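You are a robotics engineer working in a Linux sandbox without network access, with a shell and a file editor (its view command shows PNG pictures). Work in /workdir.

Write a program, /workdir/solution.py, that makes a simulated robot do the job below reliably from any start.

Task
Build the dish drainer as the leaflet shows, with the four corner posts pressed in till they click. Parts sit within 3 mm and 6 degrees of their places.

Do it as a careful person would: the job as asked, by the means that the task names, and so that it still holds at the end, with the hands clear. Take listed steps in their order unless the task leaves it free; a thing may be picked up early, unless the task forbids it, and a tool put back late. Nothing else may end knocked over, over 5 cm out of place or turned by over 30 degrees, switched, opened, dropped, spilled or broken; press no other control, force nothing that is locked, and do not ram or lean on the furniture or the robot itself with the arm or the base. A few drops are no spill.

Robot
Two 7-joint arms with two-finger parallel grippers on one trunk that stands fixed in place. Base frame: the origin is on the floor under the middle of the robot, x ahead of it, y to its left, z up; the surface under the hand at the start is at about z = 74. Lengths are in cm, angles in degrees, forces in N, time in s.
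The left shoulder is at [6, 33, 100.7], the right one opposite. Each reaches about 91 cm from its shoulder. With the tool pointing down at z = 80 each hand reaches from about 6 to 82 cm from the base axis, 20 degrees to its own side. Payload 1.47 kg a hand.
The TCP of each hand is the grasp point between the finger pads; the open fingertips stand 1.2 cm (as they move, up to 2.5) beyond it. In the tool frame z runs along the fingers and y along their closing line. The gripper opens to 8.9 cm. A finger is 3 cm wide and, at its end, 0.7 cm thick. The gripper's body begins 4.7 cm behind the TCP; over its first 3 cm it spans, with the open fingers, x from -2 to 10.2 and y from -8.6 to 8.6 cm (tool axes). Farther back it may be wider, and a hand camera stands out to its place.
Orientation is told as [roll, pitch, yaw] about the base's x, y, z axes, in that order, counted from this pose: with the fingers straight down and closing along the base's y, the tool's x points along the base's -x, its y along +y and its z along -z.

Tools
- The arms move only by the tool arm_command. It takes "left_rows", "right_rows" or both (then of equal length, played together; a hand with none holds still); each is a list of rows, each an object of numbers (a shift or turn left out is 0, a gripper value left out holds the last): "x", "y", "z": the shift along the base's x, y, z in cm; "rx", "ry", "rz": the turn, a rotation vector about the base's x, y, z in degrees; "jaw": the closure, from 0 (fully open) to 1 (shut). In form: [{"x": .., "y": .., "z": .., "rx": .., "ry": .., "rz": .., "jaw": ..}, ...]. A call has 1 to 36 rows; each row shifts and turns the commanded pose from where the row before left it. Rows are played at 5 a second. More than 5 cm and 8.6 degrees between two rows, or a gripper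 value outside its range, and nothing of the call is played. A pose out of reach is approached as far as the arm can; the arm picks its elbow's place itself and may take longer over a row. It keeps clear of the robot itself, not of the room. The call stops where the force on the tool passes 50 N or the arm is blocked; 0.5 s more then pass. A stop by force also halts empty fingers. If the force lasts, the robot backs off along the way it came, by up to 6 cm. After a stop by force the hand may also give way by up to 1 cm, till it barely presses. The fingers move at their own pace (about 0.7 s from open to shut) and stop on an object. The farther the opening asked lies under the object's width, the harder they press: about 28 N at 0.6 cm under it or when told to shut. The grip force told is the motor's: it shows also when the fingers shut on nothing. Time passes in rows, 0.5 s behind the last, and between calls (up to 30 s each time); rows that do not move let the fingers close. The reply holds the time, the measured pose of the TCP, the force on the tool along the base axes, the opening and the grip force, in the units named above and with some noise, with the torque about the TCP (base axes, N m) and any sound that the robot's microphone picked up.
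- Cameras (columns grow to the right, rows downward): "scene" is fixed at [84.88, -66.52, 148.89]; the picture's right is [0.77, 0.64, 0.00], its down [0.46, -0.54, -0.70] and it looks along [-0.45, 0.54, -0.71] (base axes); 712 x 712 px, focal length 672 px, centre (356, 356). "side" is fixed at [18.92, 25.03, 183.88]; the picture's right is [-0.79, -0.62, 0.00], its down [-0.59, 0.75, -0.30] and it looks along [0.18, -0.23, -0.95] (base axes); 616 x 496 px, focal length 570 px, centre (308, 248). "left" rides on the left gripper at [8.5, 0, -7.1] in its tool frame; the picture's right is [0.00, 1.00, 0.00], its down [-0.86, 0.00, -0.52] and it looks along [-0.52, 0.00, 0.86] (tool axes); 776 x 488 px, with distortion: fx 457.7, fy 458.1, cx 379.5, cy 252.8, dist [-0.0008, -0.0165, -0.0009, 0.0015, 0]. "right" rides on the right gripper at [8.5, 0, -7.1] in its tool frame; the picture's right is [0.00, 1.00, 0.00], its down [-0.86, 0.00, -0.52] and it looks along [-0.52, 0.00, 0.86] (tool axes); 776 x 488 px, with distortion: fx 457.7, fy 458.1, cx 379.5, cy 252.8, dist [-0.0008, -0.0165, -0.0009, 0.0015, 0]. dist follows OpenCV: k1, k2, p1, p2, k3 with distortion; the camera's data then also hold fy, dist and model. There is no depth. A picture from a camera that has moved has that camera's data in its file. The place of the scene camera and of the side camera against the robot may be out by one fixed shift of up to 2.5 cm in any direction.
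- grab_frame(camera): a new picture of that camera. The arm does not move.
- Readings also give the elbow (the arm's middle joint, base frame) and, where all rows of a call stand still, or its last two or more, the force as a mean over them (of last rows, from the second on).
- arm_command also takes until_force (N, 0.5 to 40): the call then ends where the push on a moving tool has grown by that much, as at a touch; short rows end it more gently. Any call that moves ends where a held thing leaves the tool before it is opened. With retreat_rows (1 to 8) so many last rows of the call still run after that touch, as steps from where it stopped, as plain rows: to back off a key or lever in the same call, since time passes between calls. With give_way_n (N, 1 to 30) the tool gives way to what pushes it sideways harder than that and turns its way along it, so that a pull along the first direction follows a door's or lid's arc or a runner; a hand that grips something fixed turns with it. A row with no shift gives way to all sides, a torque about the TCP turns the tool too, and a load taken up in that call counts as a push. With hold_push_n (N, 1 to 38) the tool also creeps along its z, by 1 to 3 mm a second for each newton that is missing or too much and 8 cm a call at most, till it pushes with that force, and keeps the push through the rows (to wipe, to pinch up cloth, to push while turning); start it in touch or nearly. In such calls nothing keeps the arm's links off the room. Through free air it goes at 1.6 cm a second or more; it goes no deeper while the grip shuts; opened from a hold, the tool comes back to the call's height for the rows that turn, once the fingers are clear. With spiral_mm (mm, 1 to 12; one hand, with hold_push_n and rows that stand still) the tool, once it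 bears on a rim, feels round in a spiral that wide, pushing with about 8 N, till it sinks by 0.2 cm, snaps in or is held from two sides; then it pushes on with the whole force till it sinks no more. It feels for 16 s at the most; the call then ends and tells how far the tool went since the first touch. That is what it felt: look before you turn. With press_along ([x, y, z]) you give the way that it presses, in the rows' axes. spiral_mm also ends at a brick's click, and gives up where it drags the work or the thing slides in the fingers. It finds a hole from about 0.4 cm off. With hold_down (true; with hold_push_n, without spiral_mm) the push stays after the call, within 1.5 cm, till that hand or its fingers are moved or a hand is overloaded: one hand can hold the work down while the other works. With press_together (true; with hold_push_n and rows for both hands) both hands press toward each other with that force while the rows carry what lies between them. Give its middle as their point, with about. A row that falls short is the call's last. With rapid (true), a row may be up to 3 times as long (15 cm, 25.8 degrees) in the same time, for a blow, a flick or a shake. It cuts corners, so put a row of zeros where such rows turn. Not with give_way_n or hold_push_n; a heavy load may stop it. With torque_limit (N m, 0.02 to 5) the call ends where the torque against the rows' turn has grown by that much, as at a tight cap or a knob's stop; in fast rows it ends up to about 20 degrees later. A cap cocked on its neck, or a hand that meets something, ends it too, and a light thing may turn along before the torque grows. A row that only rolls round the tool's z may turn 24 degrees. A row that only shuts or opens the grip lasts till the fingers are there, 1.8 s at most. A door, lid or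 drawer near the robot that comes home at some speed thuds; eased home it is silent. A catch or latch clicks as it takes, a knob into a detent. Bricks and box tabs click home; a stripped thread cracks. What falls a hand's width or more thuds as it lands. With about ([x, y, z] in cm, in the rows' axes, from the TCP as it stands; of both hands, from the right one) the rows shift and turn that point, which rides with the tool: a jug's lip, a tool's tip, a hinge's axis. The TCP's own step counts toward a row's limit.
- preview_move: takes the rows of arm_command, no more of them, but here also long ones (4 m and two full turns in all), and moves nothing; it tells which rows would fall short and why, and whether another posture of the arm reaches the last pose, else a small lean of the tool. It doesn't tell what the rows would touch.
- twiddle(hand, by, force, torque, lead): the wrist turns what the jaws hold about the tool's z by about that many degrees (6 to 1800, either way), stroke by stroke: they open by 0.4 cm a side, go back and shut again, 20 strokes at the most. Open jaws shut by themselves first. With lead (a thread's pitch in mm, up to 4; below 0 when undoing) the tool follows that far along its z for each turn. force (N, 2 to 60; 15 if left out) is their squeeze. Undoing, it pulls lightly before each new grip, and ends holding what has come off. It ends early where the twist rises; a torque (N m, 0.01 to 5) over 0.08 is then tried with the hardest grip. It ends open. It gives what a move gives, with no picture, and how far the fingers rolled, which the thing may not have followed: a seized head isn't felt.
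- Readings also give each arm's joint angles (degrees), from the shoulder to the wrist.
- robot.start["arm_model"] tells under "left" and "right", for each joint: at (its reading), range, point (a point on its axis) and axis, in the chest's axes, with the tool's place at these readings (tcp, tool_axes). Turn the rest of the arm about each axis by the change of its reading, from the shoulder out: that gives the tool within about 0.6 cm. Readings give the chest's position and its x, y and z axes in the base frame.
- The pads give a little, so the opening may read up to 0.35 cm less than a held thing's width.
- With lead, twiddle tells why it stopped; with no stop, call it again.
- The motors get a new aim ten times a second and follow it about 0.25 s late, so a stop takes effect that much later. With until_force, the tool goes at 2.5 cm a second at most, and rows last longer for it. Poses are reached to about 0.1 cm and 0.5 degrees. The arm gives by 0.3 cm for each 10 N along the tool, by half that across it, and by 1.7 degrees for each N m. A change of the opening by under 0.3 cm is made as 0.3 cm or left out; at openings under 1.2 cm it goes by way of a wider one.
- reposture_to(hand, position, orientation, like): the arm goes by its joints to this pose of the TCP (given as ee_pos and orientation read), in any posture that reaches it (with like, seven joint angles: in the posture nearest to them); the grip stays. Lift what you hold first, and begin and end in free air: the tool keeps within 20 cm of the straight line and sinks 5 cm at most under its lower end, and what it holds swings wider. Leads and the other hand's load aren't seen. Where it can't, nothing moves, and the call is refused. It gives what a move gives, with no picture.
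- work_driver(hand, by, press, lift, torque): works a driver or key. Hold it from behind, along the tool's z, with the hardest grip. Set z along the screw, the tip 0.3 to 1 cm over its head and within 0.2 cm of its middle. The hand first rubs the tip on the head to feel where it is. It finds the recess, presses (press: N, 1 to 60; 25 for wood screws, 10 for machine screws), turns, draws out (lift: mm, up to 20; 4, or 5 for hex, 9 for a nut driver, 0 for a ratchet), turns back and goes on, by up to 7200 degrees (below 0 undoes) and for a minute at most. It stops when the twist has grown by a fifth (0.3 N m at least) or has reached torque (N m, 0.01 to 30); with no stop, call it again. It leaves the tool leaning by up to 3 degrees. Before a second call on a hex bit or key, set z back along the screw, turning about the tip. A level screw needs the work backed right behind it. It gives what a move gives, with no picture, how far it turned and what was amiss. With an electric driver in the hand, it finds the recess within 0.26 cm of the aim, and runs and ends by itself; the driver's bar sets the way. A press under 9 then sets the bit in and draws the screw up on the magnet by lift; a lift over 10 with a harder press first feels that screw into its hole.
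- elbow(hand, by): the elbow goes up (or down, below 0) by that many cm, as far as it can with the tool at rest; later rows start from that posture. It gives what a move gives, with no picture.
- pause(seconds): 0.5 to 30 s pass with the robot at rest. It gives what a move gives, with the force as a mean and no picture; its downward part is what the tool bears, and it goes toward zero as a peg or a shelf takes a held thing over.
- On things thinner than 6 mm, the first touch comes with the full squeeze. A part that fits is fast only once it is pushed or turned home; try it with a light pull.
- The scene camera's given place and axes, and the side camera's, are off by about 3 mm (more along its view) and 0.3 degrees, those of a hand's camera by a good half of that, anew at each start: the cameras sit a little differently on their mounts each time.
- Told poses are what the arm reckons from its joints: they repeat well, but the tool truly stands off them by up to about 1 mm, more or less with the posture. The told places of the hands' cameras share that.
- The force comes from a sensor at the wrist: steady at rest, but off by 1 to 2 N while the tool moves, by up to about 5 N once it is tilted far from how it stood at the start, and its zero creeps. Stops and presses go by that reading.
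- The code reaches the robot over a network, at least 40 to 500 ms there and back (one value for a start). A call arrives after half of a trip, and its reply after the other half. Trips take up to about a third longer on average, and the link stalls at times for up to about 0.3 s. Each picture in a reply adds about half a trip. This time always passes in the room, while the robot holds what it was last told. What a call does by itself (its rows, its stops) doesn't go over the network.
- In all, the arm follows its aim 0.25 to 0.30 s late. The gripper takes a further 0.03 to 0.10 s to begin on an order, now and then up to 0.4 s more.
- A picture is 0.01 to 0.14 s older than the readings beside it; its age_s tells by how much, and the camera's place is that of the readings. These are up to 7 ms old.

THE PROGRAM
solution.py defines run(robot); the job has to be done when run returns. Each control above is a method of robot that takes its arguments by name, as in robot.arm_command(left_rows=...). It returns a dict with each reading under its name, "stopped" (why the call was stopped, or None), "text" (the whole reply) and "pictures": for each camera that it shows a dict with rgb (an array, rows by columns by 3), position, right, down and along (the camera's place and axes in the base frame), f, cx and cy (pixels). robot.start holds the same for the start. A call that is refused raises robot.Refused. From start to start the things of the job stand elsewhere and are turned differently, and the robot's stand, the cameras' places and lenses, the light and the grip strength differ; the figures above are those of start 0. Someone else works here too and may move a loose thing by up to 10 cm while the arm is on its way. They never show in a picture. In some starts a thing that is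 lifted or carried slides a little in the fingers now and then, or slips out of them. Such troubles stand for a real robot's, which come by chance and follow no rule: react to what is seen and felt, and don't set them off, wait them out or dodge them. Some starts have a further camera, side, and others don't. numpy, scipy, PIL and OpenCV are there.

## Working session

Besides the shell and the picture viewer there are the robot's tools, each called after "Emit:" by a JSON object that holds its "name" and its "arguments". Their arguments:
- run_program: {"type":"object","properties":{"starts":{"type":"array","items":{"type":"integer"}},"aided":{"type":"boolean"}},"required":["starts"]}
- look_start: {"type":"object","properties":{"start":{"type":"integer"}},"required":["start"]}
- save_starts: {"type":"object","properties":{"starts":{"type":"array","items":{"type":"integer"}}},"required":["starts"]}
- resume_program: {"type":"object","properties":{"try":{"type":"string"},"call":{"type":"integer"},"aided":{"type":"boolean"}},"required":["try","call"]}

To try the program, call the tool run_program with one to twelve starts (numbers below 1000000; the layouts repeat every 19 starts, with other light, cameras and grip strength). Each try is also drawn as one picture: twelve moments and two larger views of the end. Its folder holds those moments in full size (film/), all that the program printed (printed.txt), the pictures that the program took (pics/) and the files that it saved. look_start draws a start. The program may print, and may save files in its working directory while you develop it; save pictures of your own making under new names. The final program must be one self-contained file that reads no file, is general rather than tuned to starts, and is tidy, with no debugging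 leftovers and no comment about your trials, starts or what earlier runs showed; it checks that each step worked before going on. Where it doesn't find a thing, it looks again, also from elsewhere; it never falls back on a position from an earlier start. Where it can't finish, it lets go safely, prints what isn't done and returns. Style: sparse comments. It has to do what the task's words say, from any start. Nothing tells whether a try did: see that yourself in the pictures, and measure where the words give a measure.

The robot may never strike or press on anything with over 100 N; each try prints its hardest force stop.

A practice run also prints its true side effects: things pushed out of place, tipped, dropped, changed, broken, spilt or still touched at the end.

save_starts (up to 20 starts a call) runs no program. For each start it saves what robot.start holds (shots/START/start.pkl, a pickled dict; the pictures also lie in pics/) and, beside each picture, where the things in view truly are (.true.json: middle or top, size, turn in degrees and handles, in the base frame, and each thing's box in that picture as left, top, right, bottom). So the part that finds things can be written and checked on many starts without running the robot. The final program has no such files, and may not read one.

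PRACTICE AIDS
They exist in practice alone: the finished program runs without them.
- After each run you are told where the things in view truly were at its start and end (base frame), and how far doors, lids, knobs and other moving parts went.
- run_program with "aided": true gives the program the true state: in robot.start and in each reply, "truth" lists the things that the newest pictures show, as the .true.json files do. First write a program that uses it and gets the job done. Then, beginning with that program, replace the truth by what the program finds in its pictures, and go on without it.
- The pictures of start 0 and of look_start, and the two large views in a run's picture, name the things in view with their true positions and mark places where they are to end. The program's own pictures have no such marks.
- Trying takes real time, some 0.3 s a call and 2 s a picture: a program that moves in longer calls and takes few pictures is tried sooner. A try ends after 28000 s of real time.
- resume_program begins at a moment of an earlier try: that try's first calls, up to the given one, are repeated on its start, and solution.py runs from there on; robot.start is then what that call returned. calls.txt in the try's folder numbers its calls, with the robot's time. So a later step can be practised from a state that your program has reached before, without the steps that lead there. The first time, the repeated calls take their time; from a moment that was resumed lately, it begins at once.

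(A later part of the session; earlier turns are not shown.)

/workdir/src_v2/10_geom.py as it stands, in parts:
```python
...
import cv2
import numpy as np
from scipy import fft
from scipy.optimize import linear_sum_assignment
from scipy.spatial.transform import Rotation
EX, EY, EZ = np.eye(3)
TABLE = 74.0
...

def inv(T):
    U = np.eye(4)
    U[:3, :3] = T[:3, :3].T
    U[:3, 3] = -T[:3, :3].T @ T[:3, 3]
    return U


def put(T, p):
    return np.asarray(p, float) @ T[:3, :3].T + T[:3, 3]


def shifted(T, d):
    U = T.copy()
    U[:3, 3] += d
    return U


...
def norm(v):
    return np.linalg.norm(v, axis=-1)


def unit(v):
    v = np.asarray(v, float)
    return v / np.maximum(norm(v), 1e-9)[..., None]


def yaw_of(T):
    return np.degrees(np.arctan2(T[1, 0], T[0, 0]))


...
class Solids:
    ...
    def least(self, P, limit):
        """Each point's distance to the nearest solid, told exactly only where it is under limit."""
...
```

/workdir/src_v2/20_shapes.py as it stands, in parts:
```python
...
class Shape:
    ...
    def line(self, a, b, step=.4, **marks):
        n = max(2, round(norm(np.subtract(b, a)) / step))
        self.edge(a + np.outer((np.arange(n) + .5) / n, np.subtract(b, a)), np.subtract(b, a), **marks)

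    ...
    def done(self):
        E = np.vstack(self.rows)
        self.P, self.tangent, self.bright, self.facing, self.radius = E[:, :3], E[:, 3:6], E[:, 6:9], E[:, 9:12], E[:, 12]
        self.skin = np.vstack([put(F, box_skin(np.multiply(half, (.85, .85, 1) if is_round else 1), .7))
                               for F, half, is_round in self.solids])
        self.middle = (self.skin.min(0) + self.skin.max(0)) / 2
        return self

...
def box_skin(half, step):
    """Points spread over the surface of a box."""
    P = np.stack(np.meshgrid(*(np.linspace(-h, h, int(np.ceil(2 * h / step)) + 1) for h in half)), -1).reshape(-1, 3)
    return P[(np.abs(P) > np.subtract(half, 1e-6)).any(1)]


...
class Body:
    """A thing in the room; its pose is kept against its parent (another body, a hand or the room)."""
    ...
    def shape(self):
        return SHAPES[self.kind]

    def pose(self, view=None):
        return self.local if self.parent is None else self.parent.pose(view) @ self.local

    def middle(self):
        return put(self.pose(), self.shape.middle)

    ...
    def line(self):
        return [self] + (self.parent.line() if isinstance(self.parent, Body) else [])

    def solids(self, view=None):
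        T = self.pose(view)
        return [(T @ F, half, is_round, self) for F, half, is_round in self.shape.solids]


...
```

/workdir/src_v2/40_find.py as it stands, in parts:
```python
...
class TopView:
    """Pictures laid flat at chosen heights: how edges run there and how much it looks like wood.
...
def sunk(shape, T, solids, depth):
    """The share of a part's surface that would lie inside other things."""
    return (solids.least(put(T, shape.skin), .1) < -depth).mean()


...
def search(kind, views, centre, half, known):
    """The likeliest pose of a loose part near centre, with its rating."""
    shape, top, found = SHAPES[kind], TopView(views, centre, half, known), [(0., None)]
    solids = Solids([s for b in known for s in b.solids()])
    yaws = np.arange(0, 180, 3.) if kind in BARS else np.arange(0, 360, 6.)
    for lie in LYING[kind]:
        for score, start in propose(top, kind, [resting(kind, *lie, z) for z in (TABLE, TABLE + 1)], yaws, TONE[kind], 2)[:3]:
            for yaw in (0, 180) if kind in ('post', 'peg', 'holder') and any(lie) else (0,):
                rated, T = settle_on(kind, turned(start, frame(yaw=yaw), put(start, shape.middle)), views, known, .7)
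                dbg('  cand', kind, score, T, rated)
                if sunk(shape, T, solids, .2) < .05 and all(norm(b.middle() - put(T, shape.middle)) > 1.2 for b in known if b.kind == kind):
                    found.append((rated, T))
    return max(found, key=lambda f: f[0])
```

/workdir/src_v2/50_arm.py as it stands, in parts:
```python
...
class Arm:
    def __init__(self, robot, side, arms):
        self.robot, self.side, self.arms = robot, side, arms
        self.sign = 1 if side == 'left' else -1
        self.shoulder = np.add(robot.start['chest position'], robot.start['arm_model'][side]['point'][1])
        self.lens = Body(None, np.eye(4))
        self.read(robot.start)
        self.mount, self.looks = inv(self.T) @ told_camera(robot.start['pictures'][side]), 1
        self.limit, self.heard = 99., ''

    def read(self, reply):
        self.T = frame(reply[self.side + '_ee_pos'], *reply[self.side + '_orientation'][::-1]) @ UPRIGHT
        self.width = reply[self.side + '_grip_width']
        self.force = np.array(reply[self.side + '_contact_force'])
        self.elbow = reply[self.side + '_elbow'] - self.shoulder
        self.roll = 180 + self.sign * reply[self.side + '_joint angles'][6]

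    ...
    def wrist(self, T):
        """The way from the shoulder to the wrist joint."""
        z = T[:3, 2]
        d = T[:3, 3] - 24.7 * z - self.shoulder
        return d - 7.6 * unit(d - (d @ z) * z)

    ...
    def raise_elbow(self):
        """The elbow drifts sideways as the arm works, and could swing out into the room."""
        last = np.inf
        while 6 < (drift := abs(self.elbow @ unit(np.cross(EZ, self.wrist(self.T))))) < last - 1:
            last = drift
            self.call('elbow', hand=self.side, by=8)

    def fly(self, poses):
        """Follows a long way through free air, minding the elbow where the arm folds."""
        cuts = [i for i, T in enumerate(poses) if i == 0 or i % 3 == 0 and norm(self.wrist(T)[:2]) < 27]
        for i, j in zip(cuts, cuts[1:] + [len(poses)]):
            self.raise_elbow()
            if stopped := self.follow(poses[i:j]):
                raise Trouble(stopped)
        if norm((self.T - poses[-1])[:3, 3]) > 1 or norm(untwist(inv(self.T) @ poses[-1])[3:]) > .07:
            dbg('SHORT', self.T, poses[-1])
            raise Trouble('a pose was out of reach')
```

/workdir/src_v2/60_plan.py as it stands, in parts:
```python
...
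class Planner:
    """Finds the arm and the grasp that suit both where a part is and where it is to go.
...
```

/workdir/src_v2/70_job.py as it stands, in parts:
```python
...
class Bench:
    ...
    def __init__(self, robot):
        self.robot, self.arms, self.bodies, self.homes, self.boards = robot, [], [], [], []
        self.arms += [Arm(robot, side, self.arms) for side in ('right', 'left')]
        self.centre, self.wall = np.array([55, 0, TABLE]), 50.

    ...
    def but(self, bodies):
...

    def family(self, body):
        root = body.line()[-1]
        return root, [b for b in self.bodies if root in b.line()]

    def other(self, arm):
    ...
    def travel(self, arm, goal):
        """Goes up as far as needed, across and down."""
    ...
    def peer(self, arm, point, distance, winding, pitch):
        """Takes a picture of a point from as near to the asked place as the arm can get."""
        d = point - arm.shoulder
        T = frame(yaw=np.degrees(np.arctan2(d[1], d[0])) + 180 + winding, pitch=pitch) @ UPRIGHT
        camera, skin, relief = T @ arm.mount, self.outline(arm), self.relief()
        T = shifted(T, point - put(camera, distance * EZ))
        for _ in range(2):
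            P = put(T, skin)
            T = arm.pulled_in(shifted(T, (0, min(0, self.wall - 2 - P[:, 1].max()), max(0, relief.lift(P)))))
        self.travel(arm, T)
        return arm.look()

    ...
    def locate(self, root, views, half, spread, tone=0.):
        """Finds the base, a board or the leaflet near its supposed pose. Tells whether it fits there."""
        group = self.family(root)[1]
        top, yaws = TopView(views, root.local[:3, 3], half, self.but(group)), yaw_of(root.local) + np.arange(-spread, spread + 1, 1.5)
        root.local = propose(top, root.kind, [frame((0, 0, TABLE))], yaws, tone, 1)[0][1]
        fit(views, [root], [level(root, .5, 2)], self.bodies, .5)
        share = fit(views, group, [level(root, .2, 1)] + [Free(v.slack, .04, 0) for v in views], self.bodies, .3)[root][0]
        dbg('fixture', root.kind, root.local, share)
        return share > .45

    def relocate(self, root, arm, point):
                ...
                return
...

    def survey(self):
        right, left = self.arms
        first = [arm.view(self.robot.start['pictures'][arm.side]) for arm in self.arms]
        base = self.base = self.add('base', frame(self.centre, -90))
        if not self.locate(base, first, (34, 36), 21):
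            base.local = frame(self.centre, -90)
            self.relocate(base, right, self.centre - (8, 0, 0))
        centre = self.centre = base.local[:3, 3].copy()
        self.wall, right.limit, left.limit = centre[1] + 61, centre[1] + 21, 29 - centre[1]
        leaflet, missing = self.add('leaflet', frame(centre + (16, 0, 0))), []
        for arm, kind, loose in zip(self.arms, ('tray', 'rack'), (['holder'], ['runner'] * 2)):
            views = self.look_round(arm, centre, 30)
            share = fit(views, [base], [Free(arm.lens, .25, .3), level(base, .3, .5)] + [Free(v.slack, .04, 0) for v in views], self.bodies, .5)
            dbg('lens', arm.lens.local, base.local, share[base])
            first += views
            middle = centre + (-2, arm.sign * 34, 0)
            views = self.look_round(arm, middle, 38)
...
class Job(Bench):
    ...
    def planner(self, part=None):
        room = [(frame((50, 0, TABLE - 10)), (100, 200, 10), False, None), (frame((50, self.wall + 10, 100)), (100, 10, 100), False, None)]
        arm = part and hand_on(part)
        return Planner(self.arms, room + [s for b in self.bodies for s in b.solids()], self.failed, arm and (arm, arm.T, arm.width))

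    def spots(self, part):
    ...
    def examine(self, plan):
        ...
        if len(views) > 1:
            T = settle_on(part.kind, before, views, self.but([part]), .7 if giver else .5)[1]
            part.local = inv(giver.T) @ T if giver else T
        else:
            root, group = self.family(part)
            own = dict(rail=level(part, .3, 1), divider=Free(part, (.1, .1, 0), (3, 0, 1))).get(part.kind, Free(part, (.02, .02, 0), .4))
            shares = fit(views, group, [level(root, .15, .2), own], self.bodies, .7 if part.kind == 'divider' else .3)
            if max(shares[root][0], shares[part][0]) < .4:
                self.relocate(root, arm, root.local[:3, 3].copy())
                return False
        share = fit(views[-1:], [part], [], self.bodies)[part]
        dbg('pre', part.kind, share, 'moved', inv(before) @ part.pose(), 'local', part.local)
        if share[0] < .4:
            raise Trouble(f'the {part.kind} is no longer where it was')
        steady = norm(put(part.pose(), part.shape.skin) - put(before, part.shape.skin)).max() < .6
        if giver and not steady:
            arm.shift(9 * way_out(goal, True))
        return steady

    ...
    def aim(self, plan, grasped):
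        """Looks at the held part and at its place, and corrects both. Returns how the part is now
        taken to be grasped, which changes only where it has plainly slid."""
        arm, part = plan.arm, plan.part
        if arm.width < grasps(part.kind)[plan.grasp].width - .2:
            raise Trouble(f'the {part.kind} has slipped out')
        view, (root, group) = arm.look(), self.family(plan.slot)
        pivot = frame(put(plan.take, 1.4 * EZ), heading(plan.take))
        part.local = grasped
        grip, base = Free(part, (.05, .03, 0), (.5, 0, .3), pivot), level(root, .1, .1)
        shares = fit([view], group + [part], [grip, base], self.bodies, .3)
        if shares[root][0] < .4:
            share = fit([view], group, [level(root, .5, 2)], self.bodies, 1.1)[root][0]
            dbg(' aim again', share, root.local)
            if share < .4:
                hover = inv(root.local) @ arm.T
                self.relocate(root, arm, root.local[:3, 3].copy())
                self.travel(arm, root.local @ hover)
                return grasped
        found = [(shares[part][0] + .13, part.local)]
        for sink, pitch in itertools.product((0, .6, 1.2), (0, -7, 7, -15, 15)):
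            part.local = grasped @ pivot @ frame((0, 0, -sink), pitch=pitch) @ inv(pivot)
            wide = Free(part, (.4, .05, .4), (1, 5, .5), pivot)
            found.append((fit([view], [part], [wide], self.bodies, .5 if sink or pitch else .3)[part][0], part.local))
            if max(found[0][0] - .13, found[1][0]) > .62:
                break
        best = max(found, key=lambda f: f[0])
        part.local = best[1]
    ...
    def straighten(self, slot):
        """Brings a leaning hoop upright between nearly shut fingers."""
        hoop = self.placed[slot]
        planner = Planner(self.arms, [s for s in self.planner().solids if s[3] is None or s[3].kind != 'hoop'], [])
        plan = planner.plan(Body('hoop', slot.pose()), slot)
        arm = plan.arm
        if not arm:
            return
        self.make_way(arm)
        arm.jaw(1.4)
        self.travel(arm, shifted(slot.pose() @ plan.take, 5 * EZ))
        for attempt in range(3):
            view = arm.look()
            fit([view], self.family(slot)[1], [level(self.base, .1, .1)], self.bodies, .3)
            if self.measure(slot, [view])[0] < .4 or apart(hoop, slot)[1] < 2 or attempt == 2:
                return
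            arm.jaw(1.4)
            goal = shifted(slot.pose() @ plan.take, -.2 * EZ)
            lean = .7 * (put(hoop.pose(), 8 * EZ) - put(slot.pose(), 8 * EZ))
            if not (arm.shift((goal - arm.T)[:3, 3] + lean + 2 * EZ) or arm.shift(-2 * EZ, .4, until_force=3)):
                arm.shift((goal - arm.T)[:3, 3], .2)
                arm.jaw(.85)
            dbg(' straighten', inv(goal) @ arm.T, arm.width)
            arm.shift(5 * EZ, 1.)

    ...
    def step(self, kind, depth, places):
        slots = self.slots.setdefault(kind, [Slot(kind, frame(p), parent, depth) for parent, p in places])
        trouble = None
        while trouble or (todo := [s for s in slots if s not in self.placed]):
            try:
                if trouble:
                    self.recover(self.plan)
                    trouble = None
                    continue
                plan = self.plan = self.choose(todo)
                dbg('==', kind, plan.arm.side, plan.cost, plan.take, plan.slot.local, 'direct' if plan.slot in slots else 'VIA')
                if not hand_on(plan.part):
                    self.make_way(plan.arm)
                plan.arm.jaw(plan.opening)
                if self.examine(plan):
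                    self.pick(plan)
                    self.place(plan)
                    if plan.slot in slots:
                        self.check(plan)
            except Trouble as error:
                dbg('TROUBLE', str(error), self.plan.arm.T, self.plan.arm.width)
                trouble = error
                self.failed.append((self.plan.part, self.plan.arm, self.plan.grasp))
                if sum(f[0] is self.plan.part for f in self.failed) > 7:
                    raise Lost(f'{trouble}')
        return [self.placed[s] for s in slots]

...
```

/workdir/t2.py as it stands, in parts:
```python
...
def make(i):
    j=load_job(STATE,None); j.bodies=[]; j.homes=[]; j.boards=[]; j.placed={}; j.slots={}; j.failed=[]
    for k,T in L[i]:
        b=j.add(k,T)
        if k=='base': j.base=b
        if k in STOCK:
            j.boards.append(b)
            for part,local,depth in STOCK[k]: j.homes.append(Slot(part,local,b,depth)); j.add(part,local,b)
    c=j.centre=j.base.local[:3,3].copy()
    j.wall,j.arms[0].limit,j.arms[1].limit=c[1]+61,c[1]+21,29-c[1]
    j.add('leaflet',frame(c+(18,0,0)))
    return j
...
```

```bash
cd /workdir && python - <<'E'
import re
def sub(f,a,b,n=1):
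    s=open(f).read(); assert s.count(a)>=1,(f,a); open(f,'w').write(s.replace(a,b) if n==0 else s.replace(a,b,n))
sub('src/10_geom.py','''def inv(T):
    U = np.eye(4)
    U[:3, :3] = T[:3, :3].T
    U[:3, 3] = -T[:3, :3].T @ T[:3, 3]
    return U


''','')
sub('src/10_geom.py','import numpy as np\n','import numpy as np\nfrom numpy.linalg import inv\n')
sub('src/50_arm.py',"self.limit, self.heard = 99., ''","self.limit, self.wall, self.heard = 99., 50., ''")
sub('src/50_arm.py','''        last = np.inf
        while 6 < (drift := abs(self.elbow @ unit(np.cross(EZ, self.wrist(self.T))))) < last - 1:
''','''        last, allowed = np.inf, 2 if self.shoulder[1] + self.elbow[1] > self.wall - 15 else 6
        while allowed < (drift := abs(self.elbow @ unit(np.cross(EZ, self.wrist(self.T))))) < last - 1:
''')
sub('src/50_arm.py','''        cuts = [i for i, T in enumerate(poses) if i == 0 or i % 3 == 0 and norm(self.wrist(T)[:2]) < 27]
''','''        folded = 36 if self.shoulder[1] > self.wall - 25 else 27
        cuts = [i for i, T in enumerate(poses) if i == 0 or i % 3 == 0 and norm(self.wrist(T)[:2]) < folded]
''')
J='src/70_job.py'
sub(J,"self.centre, self.wall = np.array([55, 0, TABLE]), 50.","self.centre = np.array([55, 0, TABLE])")
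sub(J,"self.wall - 2 - P","arm.wall - 2 - P")
sub(J,"self.wall, right.limit, left.limit = centre[1] + 61, centre[1] + 21, 29 - centre[1]","right.limit, left.limit = centre[1] + 21, 29 - centre[1]\n        right.wall = left.wall = centre[1] + 61")
sub(J,"self.wall + 10","self.arms[0].wall + 10")
sub(J,'''        root = body.line()[-1]
        return root, [b for b in self.bodies if root in b.line()]
''','''        """The fixture that a body stands on, and all that sits firmly on it."""
        root = body.line()[-1]
        return root, [b for b in self.bodies if root in b.line() and (b.kind, root.kind) != ('hoop', 'base')]
''')
sub(J,'''        group = self.family(root)[1]
        top, yaws = TopView(views, root.local[:3, 3], half, self.but(group)), yaw_of(root.local) + np.arange(-spread, spread + 1, 1.5)
''','''        group, others = self.family(root)[1], [b for b in self.bodies if root not in b.line()]
        top, yaws = TopView(views, root.local[:3, 3], half, others), yaw_of(root.local) + np.arange(-spread, spread + 1, 1.5)
''')
sub(J,'''        return Planner(self.arms, room + [s for b in self.bodies for s in b.solids()], self.failed, arm and (arm, arm.T, arm.width))
''','''        solids = room + [s for b in self.but(self.placed.values()) + list(self.placed) for s in b.solids()]
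        return Planner(self.arms, solids, self.failed, arm and (arm, arm.T, arm.width))
''')
sub(J,'''        planner = Planner(self.arms, [s for s in self.planner().solids if s[3] is None or s[3].kind != 'hoop'], [])
        plan = planner.plan(Body('hoop', slot.pose()), slot)
''','''        plan = self.planner().plan(slot, slot)
''')
sub(J,'''        part.local = grasped
        grip, base =''','''        part.local, hover = grasped, inv(root.local) @ shifted(arm.T, 3 * EZ)
        grip, base =''')
sub(J,'''                hover = inv(root.local) @ arm.T
                self.relocate(root, arm, root.local[:3, 3].copy())
                self.travel(arm, root.local @ hover)
                return grasped
''','''                self.relocate(root, arm, root.local[:3, 3].copy())
                self.travel(arm, root.local @ hover)
                return grasped
''')
sub('src/40_find.py',"sunk(shape, T, solids, .2) < .05 and all(norm(b.middle() - put(T, shape.middle)) > 1.2 for b in known if b.kind == kind)","sunk(shape, T, solids, .2) < .05 and (solids.least(put(T, shape.core), .1) < 0).mean() < .1")
sub('src/20_shapes.py',"        self.middle =","        self.core = np.vstack([put(F, box_skin(np.multiply(half, .4), .7)) for F, half, _ in self.solids])\n        self.middle =")
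sub('t2.py',"j.wall,j.arms[0].limit,j.arms[1].limit=c[1]+61,c[1]+21,29-c[1]","j.arms[0].limit,j.arms[1].limit=c[1]+21,29-c[1]; j.arms[0].wall=j.arms[1].wall=c[1]+61")
# keep the wide search short while gathering data
sub(J,"if sum(f[0] is self.plan.part for f in self.failed) > 7:","if sum(f[0] is self.plan.part for f in self.failed) > 3 or len(self.failed) > 5:")
E
python build.py dev && python t2.py 5 8
```

```text
5 4s ru:L12>12
8 6s ho:R12>12 po:L12>12 po:R12>12 ra:R24>24 pe:R12>12 pe:L12>12 pe:R24>24
```

Emit:
{"name": "run_program", "arguments": {"starts": [16,3,8,10,11,12,13,14,15,17]}}

```text
start 16: the program ran to its end; ended at 188 s after 95 calls; force stops 0; side effects: pressed on wallx+ with the arm or base; picture: runs/012_start16/film.png
truly, at the start (base frame, cm): drainer base middle [44.8, -9.2, 75.2], turned -89.0 degrees; hoop runner middle [48.8, 37.6, 75.0], turned 1.0 degrees; hoop runner middle [24.5, 28.2, 75.0], turned 84.0 degrees; plate hoop middle [49.6, 31.8, 79.4], turned -95.0 degrees; plate hoop middle [49.3, 27.7, 79.4], turned -95.0 degrees; plate hoop middle [49.0, 23.6, 79.4], turned -95.0 degrees; plate hoop middle [48.6, 19.5, 79.4], turned -95.0 degrees; plate hoop middle [48.3, 15.4, 79.4], turned -95.0 degrees; plate hoop middle [48.0, 11.3, 79.4], turned -95.0 degrees; side rail middle [43.5, -52.4, 75.7], turned 0.0 degrees; side rail middle [43.5, -47.6, 75.7], turned 0.0 degrees; cup peg middle [33.0, -34.7, 78.6], turned -90.0 degrees; cup peg middle [40.0, -34.7, 78.6], turned -90.0 degrees; cup peg middle [47.0, -34.7, 78.6], turned -90.0 degrees; cup peg middle [54.0, -34.7, 78.6], turned -90.0 degrees; cutlery holder middle [41.2, -58.1, 78.2], turned 102.0 degrees
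truly, at the end (base frame, cm): drainer base middle [44.8, -9.2, 75.2], turned -89.0 degrees; hoop runner middle [48.8, 37.6, 75.0], turned 1.0 degrees; hoop runner middle [24.5, 28.2, 75.0], turned 84.0 degrees; plate hoop middle [49.6, 31.8, 79.4], turned -95.0 degrees; plate hoop middle [49.3, 27.7, 79.4], turned -95.0 degrees; plate hoop middle [49.0, 23.6, 79.4], turned -95.0 degrees; plate hoop middle [48.6, 19.5, 79.4], turned -95.0 degrees; plate hoop middle [48.3, 15.4, 79.4], turned -95.0 degrees; plate hoop middle [48.0, 11.3, 79.4], turned -95.0 degrees; side rail middle [43.5, -52.4, 75.7], turned 0.0 degrees; side rail middle [43.5, -47.6, 75.7], turned 0.0 degrees; cup peg middle [33.0, -34.7, 78.6], turned -90.0 degrees; cup peg middle [40.0, -34.7, 78.6], turned -90.0 degrees; cup peg middle [47.0, -34.7, 78.6], turned -90.0 degrees; cup peg middle [54.0, -34.7, 78.6], turned -90.0 degrees; cutlery holder middle [41.2, -58.1, 78.2], turned 102.0 degrees
   ~~~~~~~~~^^^^^^^^^^^^^^^^^^^^^^^^^^^^^^^^^^^^^^^^^^^^^^^^^^^^^^^^^^^^^^^^^^^^^^^^^^^
  File "solution.py", line 1497, in step
    raise Lost(f'{trouble}')
<run_path>.Lost: stopped in row 3 (left hand): the arm was blocked (forearm on something outside); the commanded pose is now the measured one

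start 3: the program ran to its end; ended at 906 s after 432 calls; force stops 0; side effects: none; picture: runs/012_start3/film.png
truly, at the start (base frame, cm): drainer base middle [57.1, -1.1, 75.2], turned -90.0 degrees; hoop runner middle [46.2, 24.3, 75.8], turned -102.0 degrees; hoop runner middle [37.4, 29.8, 75.0], turned 97.0 degrees; plate hoop middle [62.2, 39.2, 79.4], turned -86.0 degrees; plate hoop middle [62.4, 35.1, 79.4], turned -86.0 degrees; plate hoop middle [62.7, 31.0, 79.4], turned -86.0 degrees; plate hoop middle [63.0, 26.9, 79.4], turned -86.0 degrees; plate hoop middle [63.2, 22.8, 79.4], turned -86.0 degrees; plate hoop middle [63.5, 18.7, 79.4], turned -86.0 degrees; side rail middle [54.3, -46.4, 75.7], turned -1.0 degrees; side rail middle [54.4, -41.6, 75.7], turned -1.0 degrees; cup peg middle [44.2, -28.5, 78.6], turned -91.0 degrees; cup peg middle [51.2, -28.7, 78.6], turned -91.0 degrees; cup peg middle [58.2, -28.8, 78.6], turned -91.0 degrees; cup peg middle [65.2, -28.9, 78.6], turned -91.0 degrees; cutlery holder middle [60.6, -35.4, 79.2], turned -91.0 degrees
truly, at the end (base frame, cm): drainer base middle [57.1, -1.1, 75.2], turned -90.0 degrees; hoop runner middle [53.1, 2.1, 75.5], turned -90.0 degrees; hoop runner middle [61.1, 2.1, 75.5], turned 90.0 degrees; plate hoop middle [57.1, -4.1, 78.9], turned -90.0 degrees; plate hoop middle [57.1, -1.7, 78.9], turned -90.0 degrees; plate hoop middle [57.1, 0.8, 78.9], turned -90.0 degrees; plate hoop middle [57.2, 3.3, 78.9], turned -90.0 degrees; plate hoop middle [57.1, 5.8, 78.9], turned -90.0 degrees; plate hoop middle [57.1, 8.3, 78.9], turned -90.0 degrees; side rail middle [65.4, -1.1, 82.0], turned 90.0 degrees; side rail middle [49.0, -1.1, 82.0],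 turned 90.0 degrees; cup peg middle [49.0, 3.4, 84.7], turned 60.0 degrees; cup peg middle [49.0, -5.6, 84.7], turned 61.0 degrees; cup peg middle [65.4, -5.6, 84.7], turned 60.0 degrees; cup peg middle [65.4, 3.4, 84.7], turned -45.0 degrees; cutlery holder middle [57.1, -10.5, 78.9], turned -90.0 degrees

start 8: the program ran to its end; ended at 709 s after 405 calls; force stops 0; side effects: none; picture: runs/012_start8/film.png
truly, at the start (base frame, cm): drainer base middle [65.5, 4.8, 75.2], turned -91.0 degrees; hoop runner middle [58.7, 38.5, 75.8], turned -87.0 degrees; hoop runner middle [48.3, 38.4, 75.8], turned -63.0 degrees; plate hoop middle [69.7, 49.2, 79.4], turned -87.0 degrees; plate hoop middle [69.9, 45.1, 79.4], turned -87.0 degrees; plate hoop middle [70.1, 41.0, 79.4], turned -87.0 degrees; plate hoop middle [70.2, 36.9, 79.4], turned -87.0 degrees; plate hoop middle [70.4, 32.8, 79.4], turned -87.0 degrees; plate hoop middle [70.6, 28.8, 79.4], turned -87.0 degrees; side rail middle [64.3, -38.4, 75.7], turned 5.0 degrees; side rail middle [63.9, -33.6, 75.7], turned 5.0 degrees; cup peg middle [52.3, -21.8, 78.6], turned -85.0 degrees; cup peg middle [59.2, -21.1, 78.6], turned -85.0 degrees; cup peg middle [66.2, -20.5, 78.6], turned -85.0 degrees; cup peg middle [73.2, -19.8, 78.6], turned -85.0 degrees; cutlery holder middle [74.8, -26.8, 79.2], turned 103.0 degrees
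truly, at the end (base frame, cm): drainer base middle [65.5, 4.7, 75.2], turned -91.0 degrees; hoop runner middle [69.6, 7.8, 75.5], turned 89.0 degrees; hoop runner middle [61.6, 8.0, 75.5], turned -91.0 degrees; plate hoop middle [65.5, 1.7, 78.9], turned -91.0 degrees; plate hoop middle [65.5, 4.2, 78.9], turned -91.0 degrees; plate hoop middle [65.5, 6.7, 78.9], turned -91.0 degrees; plate hoop middle [65.6, 9.1, 78.9], turned -91.0 degrees; plate hoop middle [65.6, 11.7, 78.9], turned -91.0 degrees; plate hoop middle [65.7, 14.2, 78.9], turned -91.0 degrees; side rail middle [73.7, 4.6, 82.0], turned 89.0 degrees; side rail middle [57.3, 4.9, 82.0], turned 89.0 degrees; cup peg middle [73.8, 9.2, 84.7], turned -16.0 degrees; cup peg middle [57.4, 9.4, 84.7], turned 44.0 degrees; cup peg middle [57.3, 0.4, 84.7], turned 59.0 degrees; cup peg middle [73.7, 0.2, 84.7], turned -46.0 degrees; cutlery holder middle [65.3, -4.7, 78.9], turned 89.0 degrees

start 10: the program ran to its end; ended at 574 s after 265 calls; force stops 0; side effects: none; picture: runs/012_start10/film.png
truly, at the start (base frame, cm): drainer base middle [59.6, 11.1, 75.2], turned -94.0 degrees; hoop runner middle [63.3, 58.7, 74.8], turned -3.0 degrees; hoop runner middle [44.1, 45.9, 75.8], turned -110.0 degrees; plate hoop middle [65.0, 52.3, 79.4], turned -88.0 degrees; plate hoop middle [65.2, 48.3, 79.4], turned -88.0 degrees; plate hoop middle [65.3, 44.2, 79.4], turned -88.0 degrees; plate hoop middle [65.5, 40.1, 79.4], turned -88.0 degrees; plate hoop middle [65.6, 36.0, 79.4], turned -88.0 degrees; plate hoop middle [65.8, 31.9, 79.4], turned -88.0 degrees; side rail middle [58.0, -32.9, 75.7], turned -5.0 degrees; side rail middle [58.5, -28.1, 75.7], turned -5.0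 degrees; cup peg middle [49.3, -14.2, 78.6], turned -95.0 degrees; cup peg middle [56.2, -14.9, 78.6], turned -95.0 degrees; cup peg middle [63.2, -15.6, 78.6], turned -95.0 degrees; cup peg middle [70.2, -16.2, 78.6], turned -95.0 degrees; cutlery holder middle [65.1, -22.3, 79.2], turned -95.0 degrees
truly, at the end (base frame, cm): drainer base middle [59.6, 11.1, 75.2], turned -94.0 degrees; hoop runner middle [63.8, 14.0, 75.5], turned -94.0 degrees; hoop runner middle [55.9, 14.6, 75.5], turned 86.0 degrees; plate hoop middle [59.5, 8.1, 78.9], turned -94.0 degrees; plate hoop middle [59.8, 13.0, 78.9], turned -94.0 degrees; plate hoop middle [60.0, 15.5, 78.9], turned -94.0 degrees; plate hoop middle [58.8, 11.2, 76.6], turned 104.0 degrees; plate hoop middle [60.2, 18.0, 78.9], turned -94.0 degrees; plate hoop middle [60.3, 20.2, 78.9], turned -94.0 degrees; side rail middle [58.0, -32.9, 75.7], turned -5.0 degrees; side rail middle [58.5, -28.1, 75.7], turned -5.0 degrees; cup peg middle [49.3, -14.2, 78.6], turned -95.0 degrees; cup peg middle [56.2, -14.9, 78.6], turned -95.0 degrees; cup peg middle [63.2, -15.6, 78.6], turned -95.0 degrees; cup peg middle [70.2, -16.2, 78.6], turned -95.0 degrees; cutlery holder middle [65.1, -22.3, 79.2], turned -95.0 degrees
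                      ~~~~~~~~~~~^^^^^^
  File "solution.py", line 1579, in choose
    return _choose(s, *a, **k)
  File "solution.py", line 1243, in choose
    raise Lost(f'no {slots[0].kind} can be gripped and brought to its place')
<run_path>.Lost: no hoop can be gripped and brought to its place

start 11: the program ran to its end; ended at 712 s after 395 calls; force stops 0; side effects: none; picture: runs/012_start11/film.png
truly, at the start (base frame, cm): drainer base middle [52.9, 6.6, 75.2], turned -95.0 degrees; hoop runner middle [42.5, 38.9, 75.8], turned -111.0 degrees; hoop runner middle [33.2, 39.2, 75.5], turned -92.0 degrees; plate hoop middle [55.8, 49.3, 79.4], turned -84.0 degrees; plate hoop middle [56.2, 45.2, 79.4], turned -84.0 degrees; plate hoop middle [56.7, 41.1, 79.4], turned -84.0 degrees; plate hoop middle [57.1, 37.1, 79.4], turned -84.0 degrees; plate hoop middle [57.6, 33.0, 79.4], turned -84.0 degrees; plate hoop middle [58.0, 28.9, 79.4], turned -84.0 degrees; side rail middle [50.1, -36.6, 75.7], turned -1.0 degrees; side rail middle [50.2, -31.8, 75.7], turned -1.0 degrees; cup peg middle [39.8, -18.8, 78.6], turned -91.0 degrees; cup peg middle [46.8, -18.8, 78.6], turned -91.0 degrees; cup peg middle [53.8, -18.9, 78.6], turned -91.0 degrees; cup peg middle [60.8, -19.0, 78.6], turned -91.0 degrees; cutlery holder middle [51.5, -45.2, 78.2], turned 126.0 degrees
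truly, at the end (base frame, cm): drainer base middle [52.8, 6.0, 75.2], turned -93.0 degrees; hoop runner middle [57.0, 9.0, 75.5], turned 87.0 degrees; hoop runner middle [49.0, 9.5, 75.5], turned 87.0 degrees; plate hoop middle [52.6, 3.0, 78.9], turned -93.0 degrees; plate hoop middle [52.7, 5.5, 78.9], turned -93.0 degrees; plate hoop middle [52.8, 8.0, 78.9], turned -93.0 degrees; plate hoop middle [53.0, 10.4, 78.9], turned -93.0 degrees; plate hoop middle [53.1, 13.0, 78.9], turned -93.0 degrees; plate hoop middle [53.4, 15.5, 78.9], turned -94.0 degrees; side rail middle [60.9, 5.6, 82.0], turned 87.0 degrees; side rail middle [44.6, 6.5, 82.0], turned 87.0 degrees; cup peg middle [61.2, 10.0, 84.7], turned -48.0 degrees; cup peg middle [44.9, 11.0, 84.7], turned 42.0 degrees; cup peg middle [44.3, 2.1, 84.7], turned 41.0 degrees; cup peg middle [60.7, 1.1, 84.7], turned 42.0 degrees; cutlery holder middle [52.3, -3.3, 78.9], turned 87.0 degrees

start 12: the program ran to its end; ended at 535 s after 239 calls; force stops 0; side effects: none; picture: runs/012_start12/film.png
truly, at the start (base frame, cm): drainer base middle [66.9, 9.5, 75.2], turned -96.0 degrees; hoop runner middle [58.3, 48.6, 75.8], turned -112.0 degrees; hoop runner middle [46.4, 30.0, 74.8], turned -85.0 degrees; plate hoop middle [73.2, 49.8, 79.4], turned -93.0 degrees; plate hoop middle [73.0, 45.7, 79.4], turned -93.0 degrees; plate hoop middle [72.8, 41.6, 79.4], turned -93.0 degrees; plate hoop middle [72.6, 37.5, 79.4], turned -93.0 degrees; plate hoop middle [72.4, 33.4, 79.4], turned -93.0 degrees; plate hoop middle [72.2, 29.3, 79.4], turned -93.0 degrees; side rail middle [63.5, -37.4, 75.7], turned 0.0 degrees; side rail middle [63.5, -32.6, 75.7], turned 0.0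 degrees; cup peg middle [53.0, -19.7, 78.6], turned -90.0 degrees; cup peg middle [60.0, -19.7, 78.6], turned -90.0 degrees; cup peg middle [67.0, -19.7, 78.6], turned -90.0 degrees; cup peg middle [74.0, -19.7, 78.6], turned -90.0 degrees; cutlery holder middle [68.9, -44.1, 78.2], turned -177.0 degrees
truly, at the end (base frame, cm): drainer base middle [66.8, 9.3, 75.2], turned -96.0 degrees; hoop runner middle [63.2, 13.0, 75.5], turned 84.0 degrees; hoop runner middle [71.1, 12.1, 75.5], turned -96.0 degrees; plate hoop middle [66.6, 6.4, 78.9], turned -96.0 degrees; plate hoop middle [66.7, 8.8, 78.9], turned -96.0 degrees; plate hoop middle [67.1, 11.4, 78.9], turned -96.0 degrees; plate hoop middle [67.3, 13.8, 78.9], turned -96.0 degrees; plate hoop middle [67.6, 16.3, 78.9], turned -96.0 degrees; plate hoop middle [67.8, 18.7, 78.9], turned -96.0 degrees; side rail middle [63.5, -37.4, 75.7], turned 0.0 degrees; side rail middle [63.5, -32.6, 75.7], turned 0.0 degrees; cup peg middle [53.0, -19.7, 78.6], turned -90.0 degrees; cup peg middle [60.0, -19.7, 78.6], turned -90.0 degrees; cup peg middle [67.0, -19.7, 78.6], turned -90.0 degrees; cup peg middle [74.0, -19.7, 78.6], turned -90.0 degrees; cutlery holder middle [65.8, -0.1, 78.9], turned -96.0 degrees
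                   ~~~~~~~~~~~^^^^^^
  File "solution.py", line 1579, in choose
    return _choose(s, *a, **k)
  File "solution.py", line 1243, in choose
    raise Lost(f'no {slots[0].kind} can be gripped and brought to its place')
<run_path>.Lost: no divider can be gripped and brought to its place

start 13: the program ran to its end; ended at 412 s after 195 calls; force stops 0; side effects: none; picture: runs/012_start13/film.png
truly, at the start (base frame, cm): drainer base middle [58.3, 10.2, 75.2], turned -89.0 degrees; hoop runner middle [51.4, 51.7, 75.8], turned -100.0 degrees; hoop runner middle [37.6, 37.1, 75.8], turned 57.0 degrees; plate hoop middle [60.2, 50.7, 79.4], turned -96.0 degrees; plate hoop middle [59.8, 46.6, 79.4], turned -96.0 degrees; plate hoop middle [59.4, 42.5, 79.4], turned -96.0 degrees; plate hoop middle [59.0, 38.5, 79.4], turned -96.0 degrees; plate hoop middle [58.6, 34.4, 79.4], turned -96.0 degrees; plate hoop middle [58.2, 30.3, 79.4], turned -96.0 degrees; side rail middle [54.9, -31.8, 75.7], turned 0.0 degrees; side rail middle [54.9, -27.0, 75.7], turned 0.0 degrees; cup peg middle [44.5, -14.1, 78.6], turned -90.0 degrees; cup peg middle [51.5, -14.1, 78.6], turned -90.0 degrees; cup peg middle [58.5, -14.1, 78.6], turned -90.0 degrees; cup peg middle [65.5, -14.1, 78.6], turned -90.0 degrees; cutlery holder middle [62.5, -20.9, 79.2], turned 104.0 degrees
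truly, at the end (base frame, cm): drainer base middle [58.0, 10.1, 75.2], turned -89.0 degrees; hoop runner middle [54.0, 13.2, 75.5], turned 91.0 degrees; hoop runner middle [62.0, 13.3, 75.5], turned -89.0 degrees; plate hoop middle [60.2, 50.7, 79.4], turned -96.0 degrees; plate hoop middle [59.8, 46.6, 79.4], turned -96.0 degrees; plate hoop middle [59.3, 42.5, 79.4], turned -96.0 degrees; plate hoop middle [57.9, 14.2, 78.9], turned -89.0 degrees; plate hoop middle [57.9, 17.1, 78.9], turned -89.0 degrees; plate hoop middle [57.9, 19.6, 78.9], turned -89.0 degrees; side rail middle [54.9, -31.8, 75.7], turned 0.0 degrees; side rail middle [54.9, -27.0, 75.7], turned 0.0 degrees; cup peg middle [44.5, -14.1, 78.6], turned -90.0 degrees; cup peg middle [51.5, -14.1, 78.6], turned -90.0 degrees; cup peg middle [58.5, -14.1, 78.6], turned -90.0 degrees; cup peg middle [65.5, -14.1, 78.6], turned -90.0 degrees; cutlery holder middle [62.5, -20.9, 79.2], turned 104.0 degrees
1479, in step
    self.recover(self.plan)
    ~~~~~~~~~~~~^^^^^^^^^^^
  File "solution.py", line 1468, in recover
    self.find(part, arm)
    ~~~~~~~~~^^^^^^^^^^^
  File "solution.py", line 1193, in find
    raise Lost(f'a {part.kind} is not to be found')
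<run_path>.Lost: a hoop is not to be found

start 14: the program ran to its end; ended at 506 s after 253 calls; force stops 0; side effects: none; picture: runs/012_start14/film.png
truly, at the start (base frame, cm): drainer base middle [47.2, 4.7, 75.2], turned -85.0 degrees; hoop runner middle [26.6, 14.6, 75.3], turned -91.0 degrees; hoop runner middle [27.0, 39.1, 75.8], turned -125.0 degrees; plate hoop middle [48.9, 44.9, 79.4], turned -91.0 degrees; plate hoop middle [48.9, 40.8, 79.4], turned -91.0 degrees; plate hoop middle [48.8, 36.7, 79.4], turned -91.0 degrees; plate hoop middle [48.8, 32.6, 79.4], turned -91.0 degrees; plate hoop middle [48.7, 28.5, 79.4], turned -91.0 degrees; plate hoop middle [48.7, 24.4, 79.4], turned -91.0 degrees; side rail middle [44.6, -38.3, 75.7], turned 2.0 degrees; side rail middle [44.4, -33.5, 75.7], turned 2.0 degrees; cup peg middle [33.6, -20.9, 78.6], turned -88.0 degrees; cup peg middle [40.6, -20.7, 78.6], turned -88.0 degrees; cup peg middle [47.6, -20.5, 78.6], turned -88.0 degrees; cup peg middle [54.6, -20.3, 78.6], turned -88.0 degrees; cutlery holder middle [50.3, -26.9, 79.2], turned -88.0 degrees
truly, at the end (base frame, cm): drainer base middle [47.2, 4.7, 75.2], turned -85.0 degrees; hoop runner middle [50.9, 8.3, 75.5], turned -85.0 degrees; hoop runner middle [42.9, 7.6, 75.5], turned 95.0 degrees; plate hoop middle [48.9, 44.9, 79.4], turned -91.0 degrees; plate hoop middle [48.8, 40.8, 79.4], turned -91.0 degrees; plate hoop middle [48.9, 36.9, 79.4], turned -91.0 degrees; plate hoop middle [46.8, 9.2, 78.9], turned -85.0 degrees; plate hoop middle [46.5, 11.7, 78.9], turned -85.0 degrees; plate hoop middle [46.3, 14.2, 78.9], turned -85.0 degrees; side rail middle [44.6, -38.3, 75.7], turned 2.0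 degrees; side rail middle [44.4, -33.5, 75.7], turned 2.0 degrees; cup peg middle [33.6, -20.9, 78.6], turned -88.0 degrees; cup peg middle [40.6, -20.7, 78.6], turned -88.0 degrees; cup peg middle [47.6, -20.5, 78.6], turned -88.0 degrees; cup peg middle [54.6, -20.3, 78.6], turned -88.0 degrees; cutlery holder middle [50.3, -26.9, 79.2], turned -88.0 degrees
1479, in step
    self.recover(self.plan)
    ~~~~~~~~~~~~^^^^^^^^^^^
  File "solution.py", line 1468, in recover
    self.find(part, arm)
    ~~~~~~~~~^^^^^^^^^^^
  File "solution.py", line 1193, in find
    raise Lost(f'a {part.kind} is not to be found')
<run_path>.Lost: a hoop is not to be found

start 15: the program ran to its end; ended at 475 s after 217 calls; force stops 0; side effects: drainer hoop3 on the floor; picture: runs/012_start15/film.png
truly, at the start (base frame, cm): drainer base middle [62.6, 11.5, 75.2], turned -89.0 degrees; hoop runner middle [65.2, 60.9, 74.8], turned -29.0 degrees; hoop runner middle [41.2, 24.9, 75.5], turned 93.0 degrees; plate hoop middle [63.2, 50.8, 79.4], turned -91.0 degrees; plate hoop middle [63.2, 46.7, 79.4], turned -91.0 degrees; plate hoop middle [63.1, 42.6, 79.4], turned -91.0 degrees; plate hoop middle [63.0, 38.5, 79.4], turned -91.0 degrees; plate hoop middle [62.9, 34.4, 79.4], turned -91.0 degrees; plate hoop middle [62.9, 30.3, 79.4], turned -91.0 degrees; side rail middle [58.5, -32.4, 75.7], turned 0.0 degrees; side rail middle [58.5, -27.6, 75.7], turned 0.0 degrees; cup peg middle [48.0, -14.7, 78.6], turned -90.0 degrees; cup peg middle [55.0, -14.7, 78.6], turned -90.0 degrees; cup peg middle [62.0, -14.7, 78.6], turned -90.0 degrees; cup peg middle [69.0, -14.7, 78.6], turned -90.0 degrees; cutlery holder middle [76.0, -23.3, 78.2], turned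 -1.0 degrees
truly, at the end (base frame, cm): drainer base middle [62.6, 11.5, 75.2], turned -89.0 degrees; hoop runner middle [58.6, 14.6, 75.5], turned -89.0 degrees; hoop runner middle [66.6, 14.7, 75.5], turned 91.0 degrees; plate hoop middle [62.6, 10.9, 78.9], turned -90.0 degrees; plate hoop middle [62.5, 13.4, 78.9], turned -89.0 degrees; plate hoop middle [62.6, 15.9, 78.9], turned -89.0 degrees; plate hoop middle [-54.9, 4.9, 0.3], turned 34.0 degrees; plate hoop middle [62.5, 18.4, 78.9], turned -89.0 degrees; plate hoop middle [62.5, 20.9, 78.9], turned -90.0 degrees; side rail middle [58.5, -32.4, 75.7], turned 0.0 degrees; side rail middle [58.5, -27.6, 75.7], turned 0.0 degrees; cup peg middle [48.0, -14.7, 78.6], turned -90.0 degrees; cup peg middle [55.0, -14.7, 78.6], turned -90.0 degrees; cup peg middle [62.0, -14.7, 78.6], turned -90.0 degrees; cup peg middle [69.0, -14.7, 78.6], turned -90.0 degrees; cutlery holder middle [76.0, -23.3, 78.2], turned -1.0 degrees
                      ~~~~~~~~~~~^^^^^^
  File "solution.py", line 1579, in choose
    return _choose(s, *a, **k)
  File "solution.py", line 1243, in choose
    raise Lost(f'no {slots[0].kind} can be gripped and brought to its place')
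<run_path>.Lost: no hoop can be gripped and brought to its place

start 17: the program ran to its end; ended at 915 s after 525 calls; force stops 0; side effects: none; picture: runs/012_start17/film.png
truly, at the start (base frame, cm): drainer base middle [54.8, -9.4, 75.2], turned -92.0 degrees; hoop runner middle [47.7, 23.9, 75.8], turned -84.0 degrees; hoop runner middle [41.2, 25.9, 75.8], turned -103.0 degrees; plate hoop middle [58.1, 35.3, 79.4], turned -84.0 degrees; plate hoop middle [58.5, 31.3, 79.4], turned -84.0 degrees; plate hoop middle [59.0, 27.2, 79.4], turned -84.0 degrees; plate hoop middle [59.4, 23.1, 79.4], turned -84.0 degrees; plate hoop middle [59.8, 19.0, 79.4], turned -84.0 degrees; plate hoop middle [60.3, 15.0, 79.4], turned -84.0 degrees; side rail middle [53.8, -52.1, 75.7], turned -1.0 degrees; side rail middle [53.9, -47.3, 75.7], turned -1.0 degrees; cup peg middle [43.6, -34.2, 78.6], turned -91.0 degrees; cup peg middle [50.6, -34.3, 78.6], turned -91.0 degrees; cup peg middle [57.6, -34.5, 78.6], turned -91.0 degrees; cup peg middle [64.6, -34.6, 78.6], turned -91.0 degrees; cutlery holder middle [60.0, -41.0, 79.2], turned -91.0 degrees
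truly, at the end (base frame, cm): drainer base middle [54.8, -9.6, 75.2], turned -92.0 degrees; hoop runner middle [58.9, -6.5, 75.5], turned -92.0 degrees; hoop runner middle [50.9, -6.3, 75.5], turned 88.0 degrees; plate hoop middle [54.6, -12.6, 78.9], turned -92.0 degrees; plate hoop middle [54.7, -10.4, 78.9], turned -92.0 degrees; plate hoop middle [54.8, -7.9, 78.9], turned -92.0 degrees; plate hoop middle [54.9, -5.1, 78.9], turned -92.0 degrees; plate hoop middle [55.0, -2.6, 78.9], turned -92.0 degrees; plate hoop middle [55.2, -0.1, 78.9], turned -92.0 degrees; side rail middle [63.0, -9.9, 82.0], turned 88.0 degrees; side rail middle [46.6, -9.3, 82.0], turned 88.0 degrees; cup peg middle [46.7, -4.9, 84.7], turned 58.0 degrees; cup peg middle [46.5, -13.8, 84.7], turned 58.0 degrees; cup peg middle [63.1, -5.4, 84.7], turned 58.0 degrees; cup peg middle [62.9, -14.5, 84.7], turned 58.0 degrees; cutlery holder middle [54.4, -19.1, 78.9], turned -92.0 degrees
```

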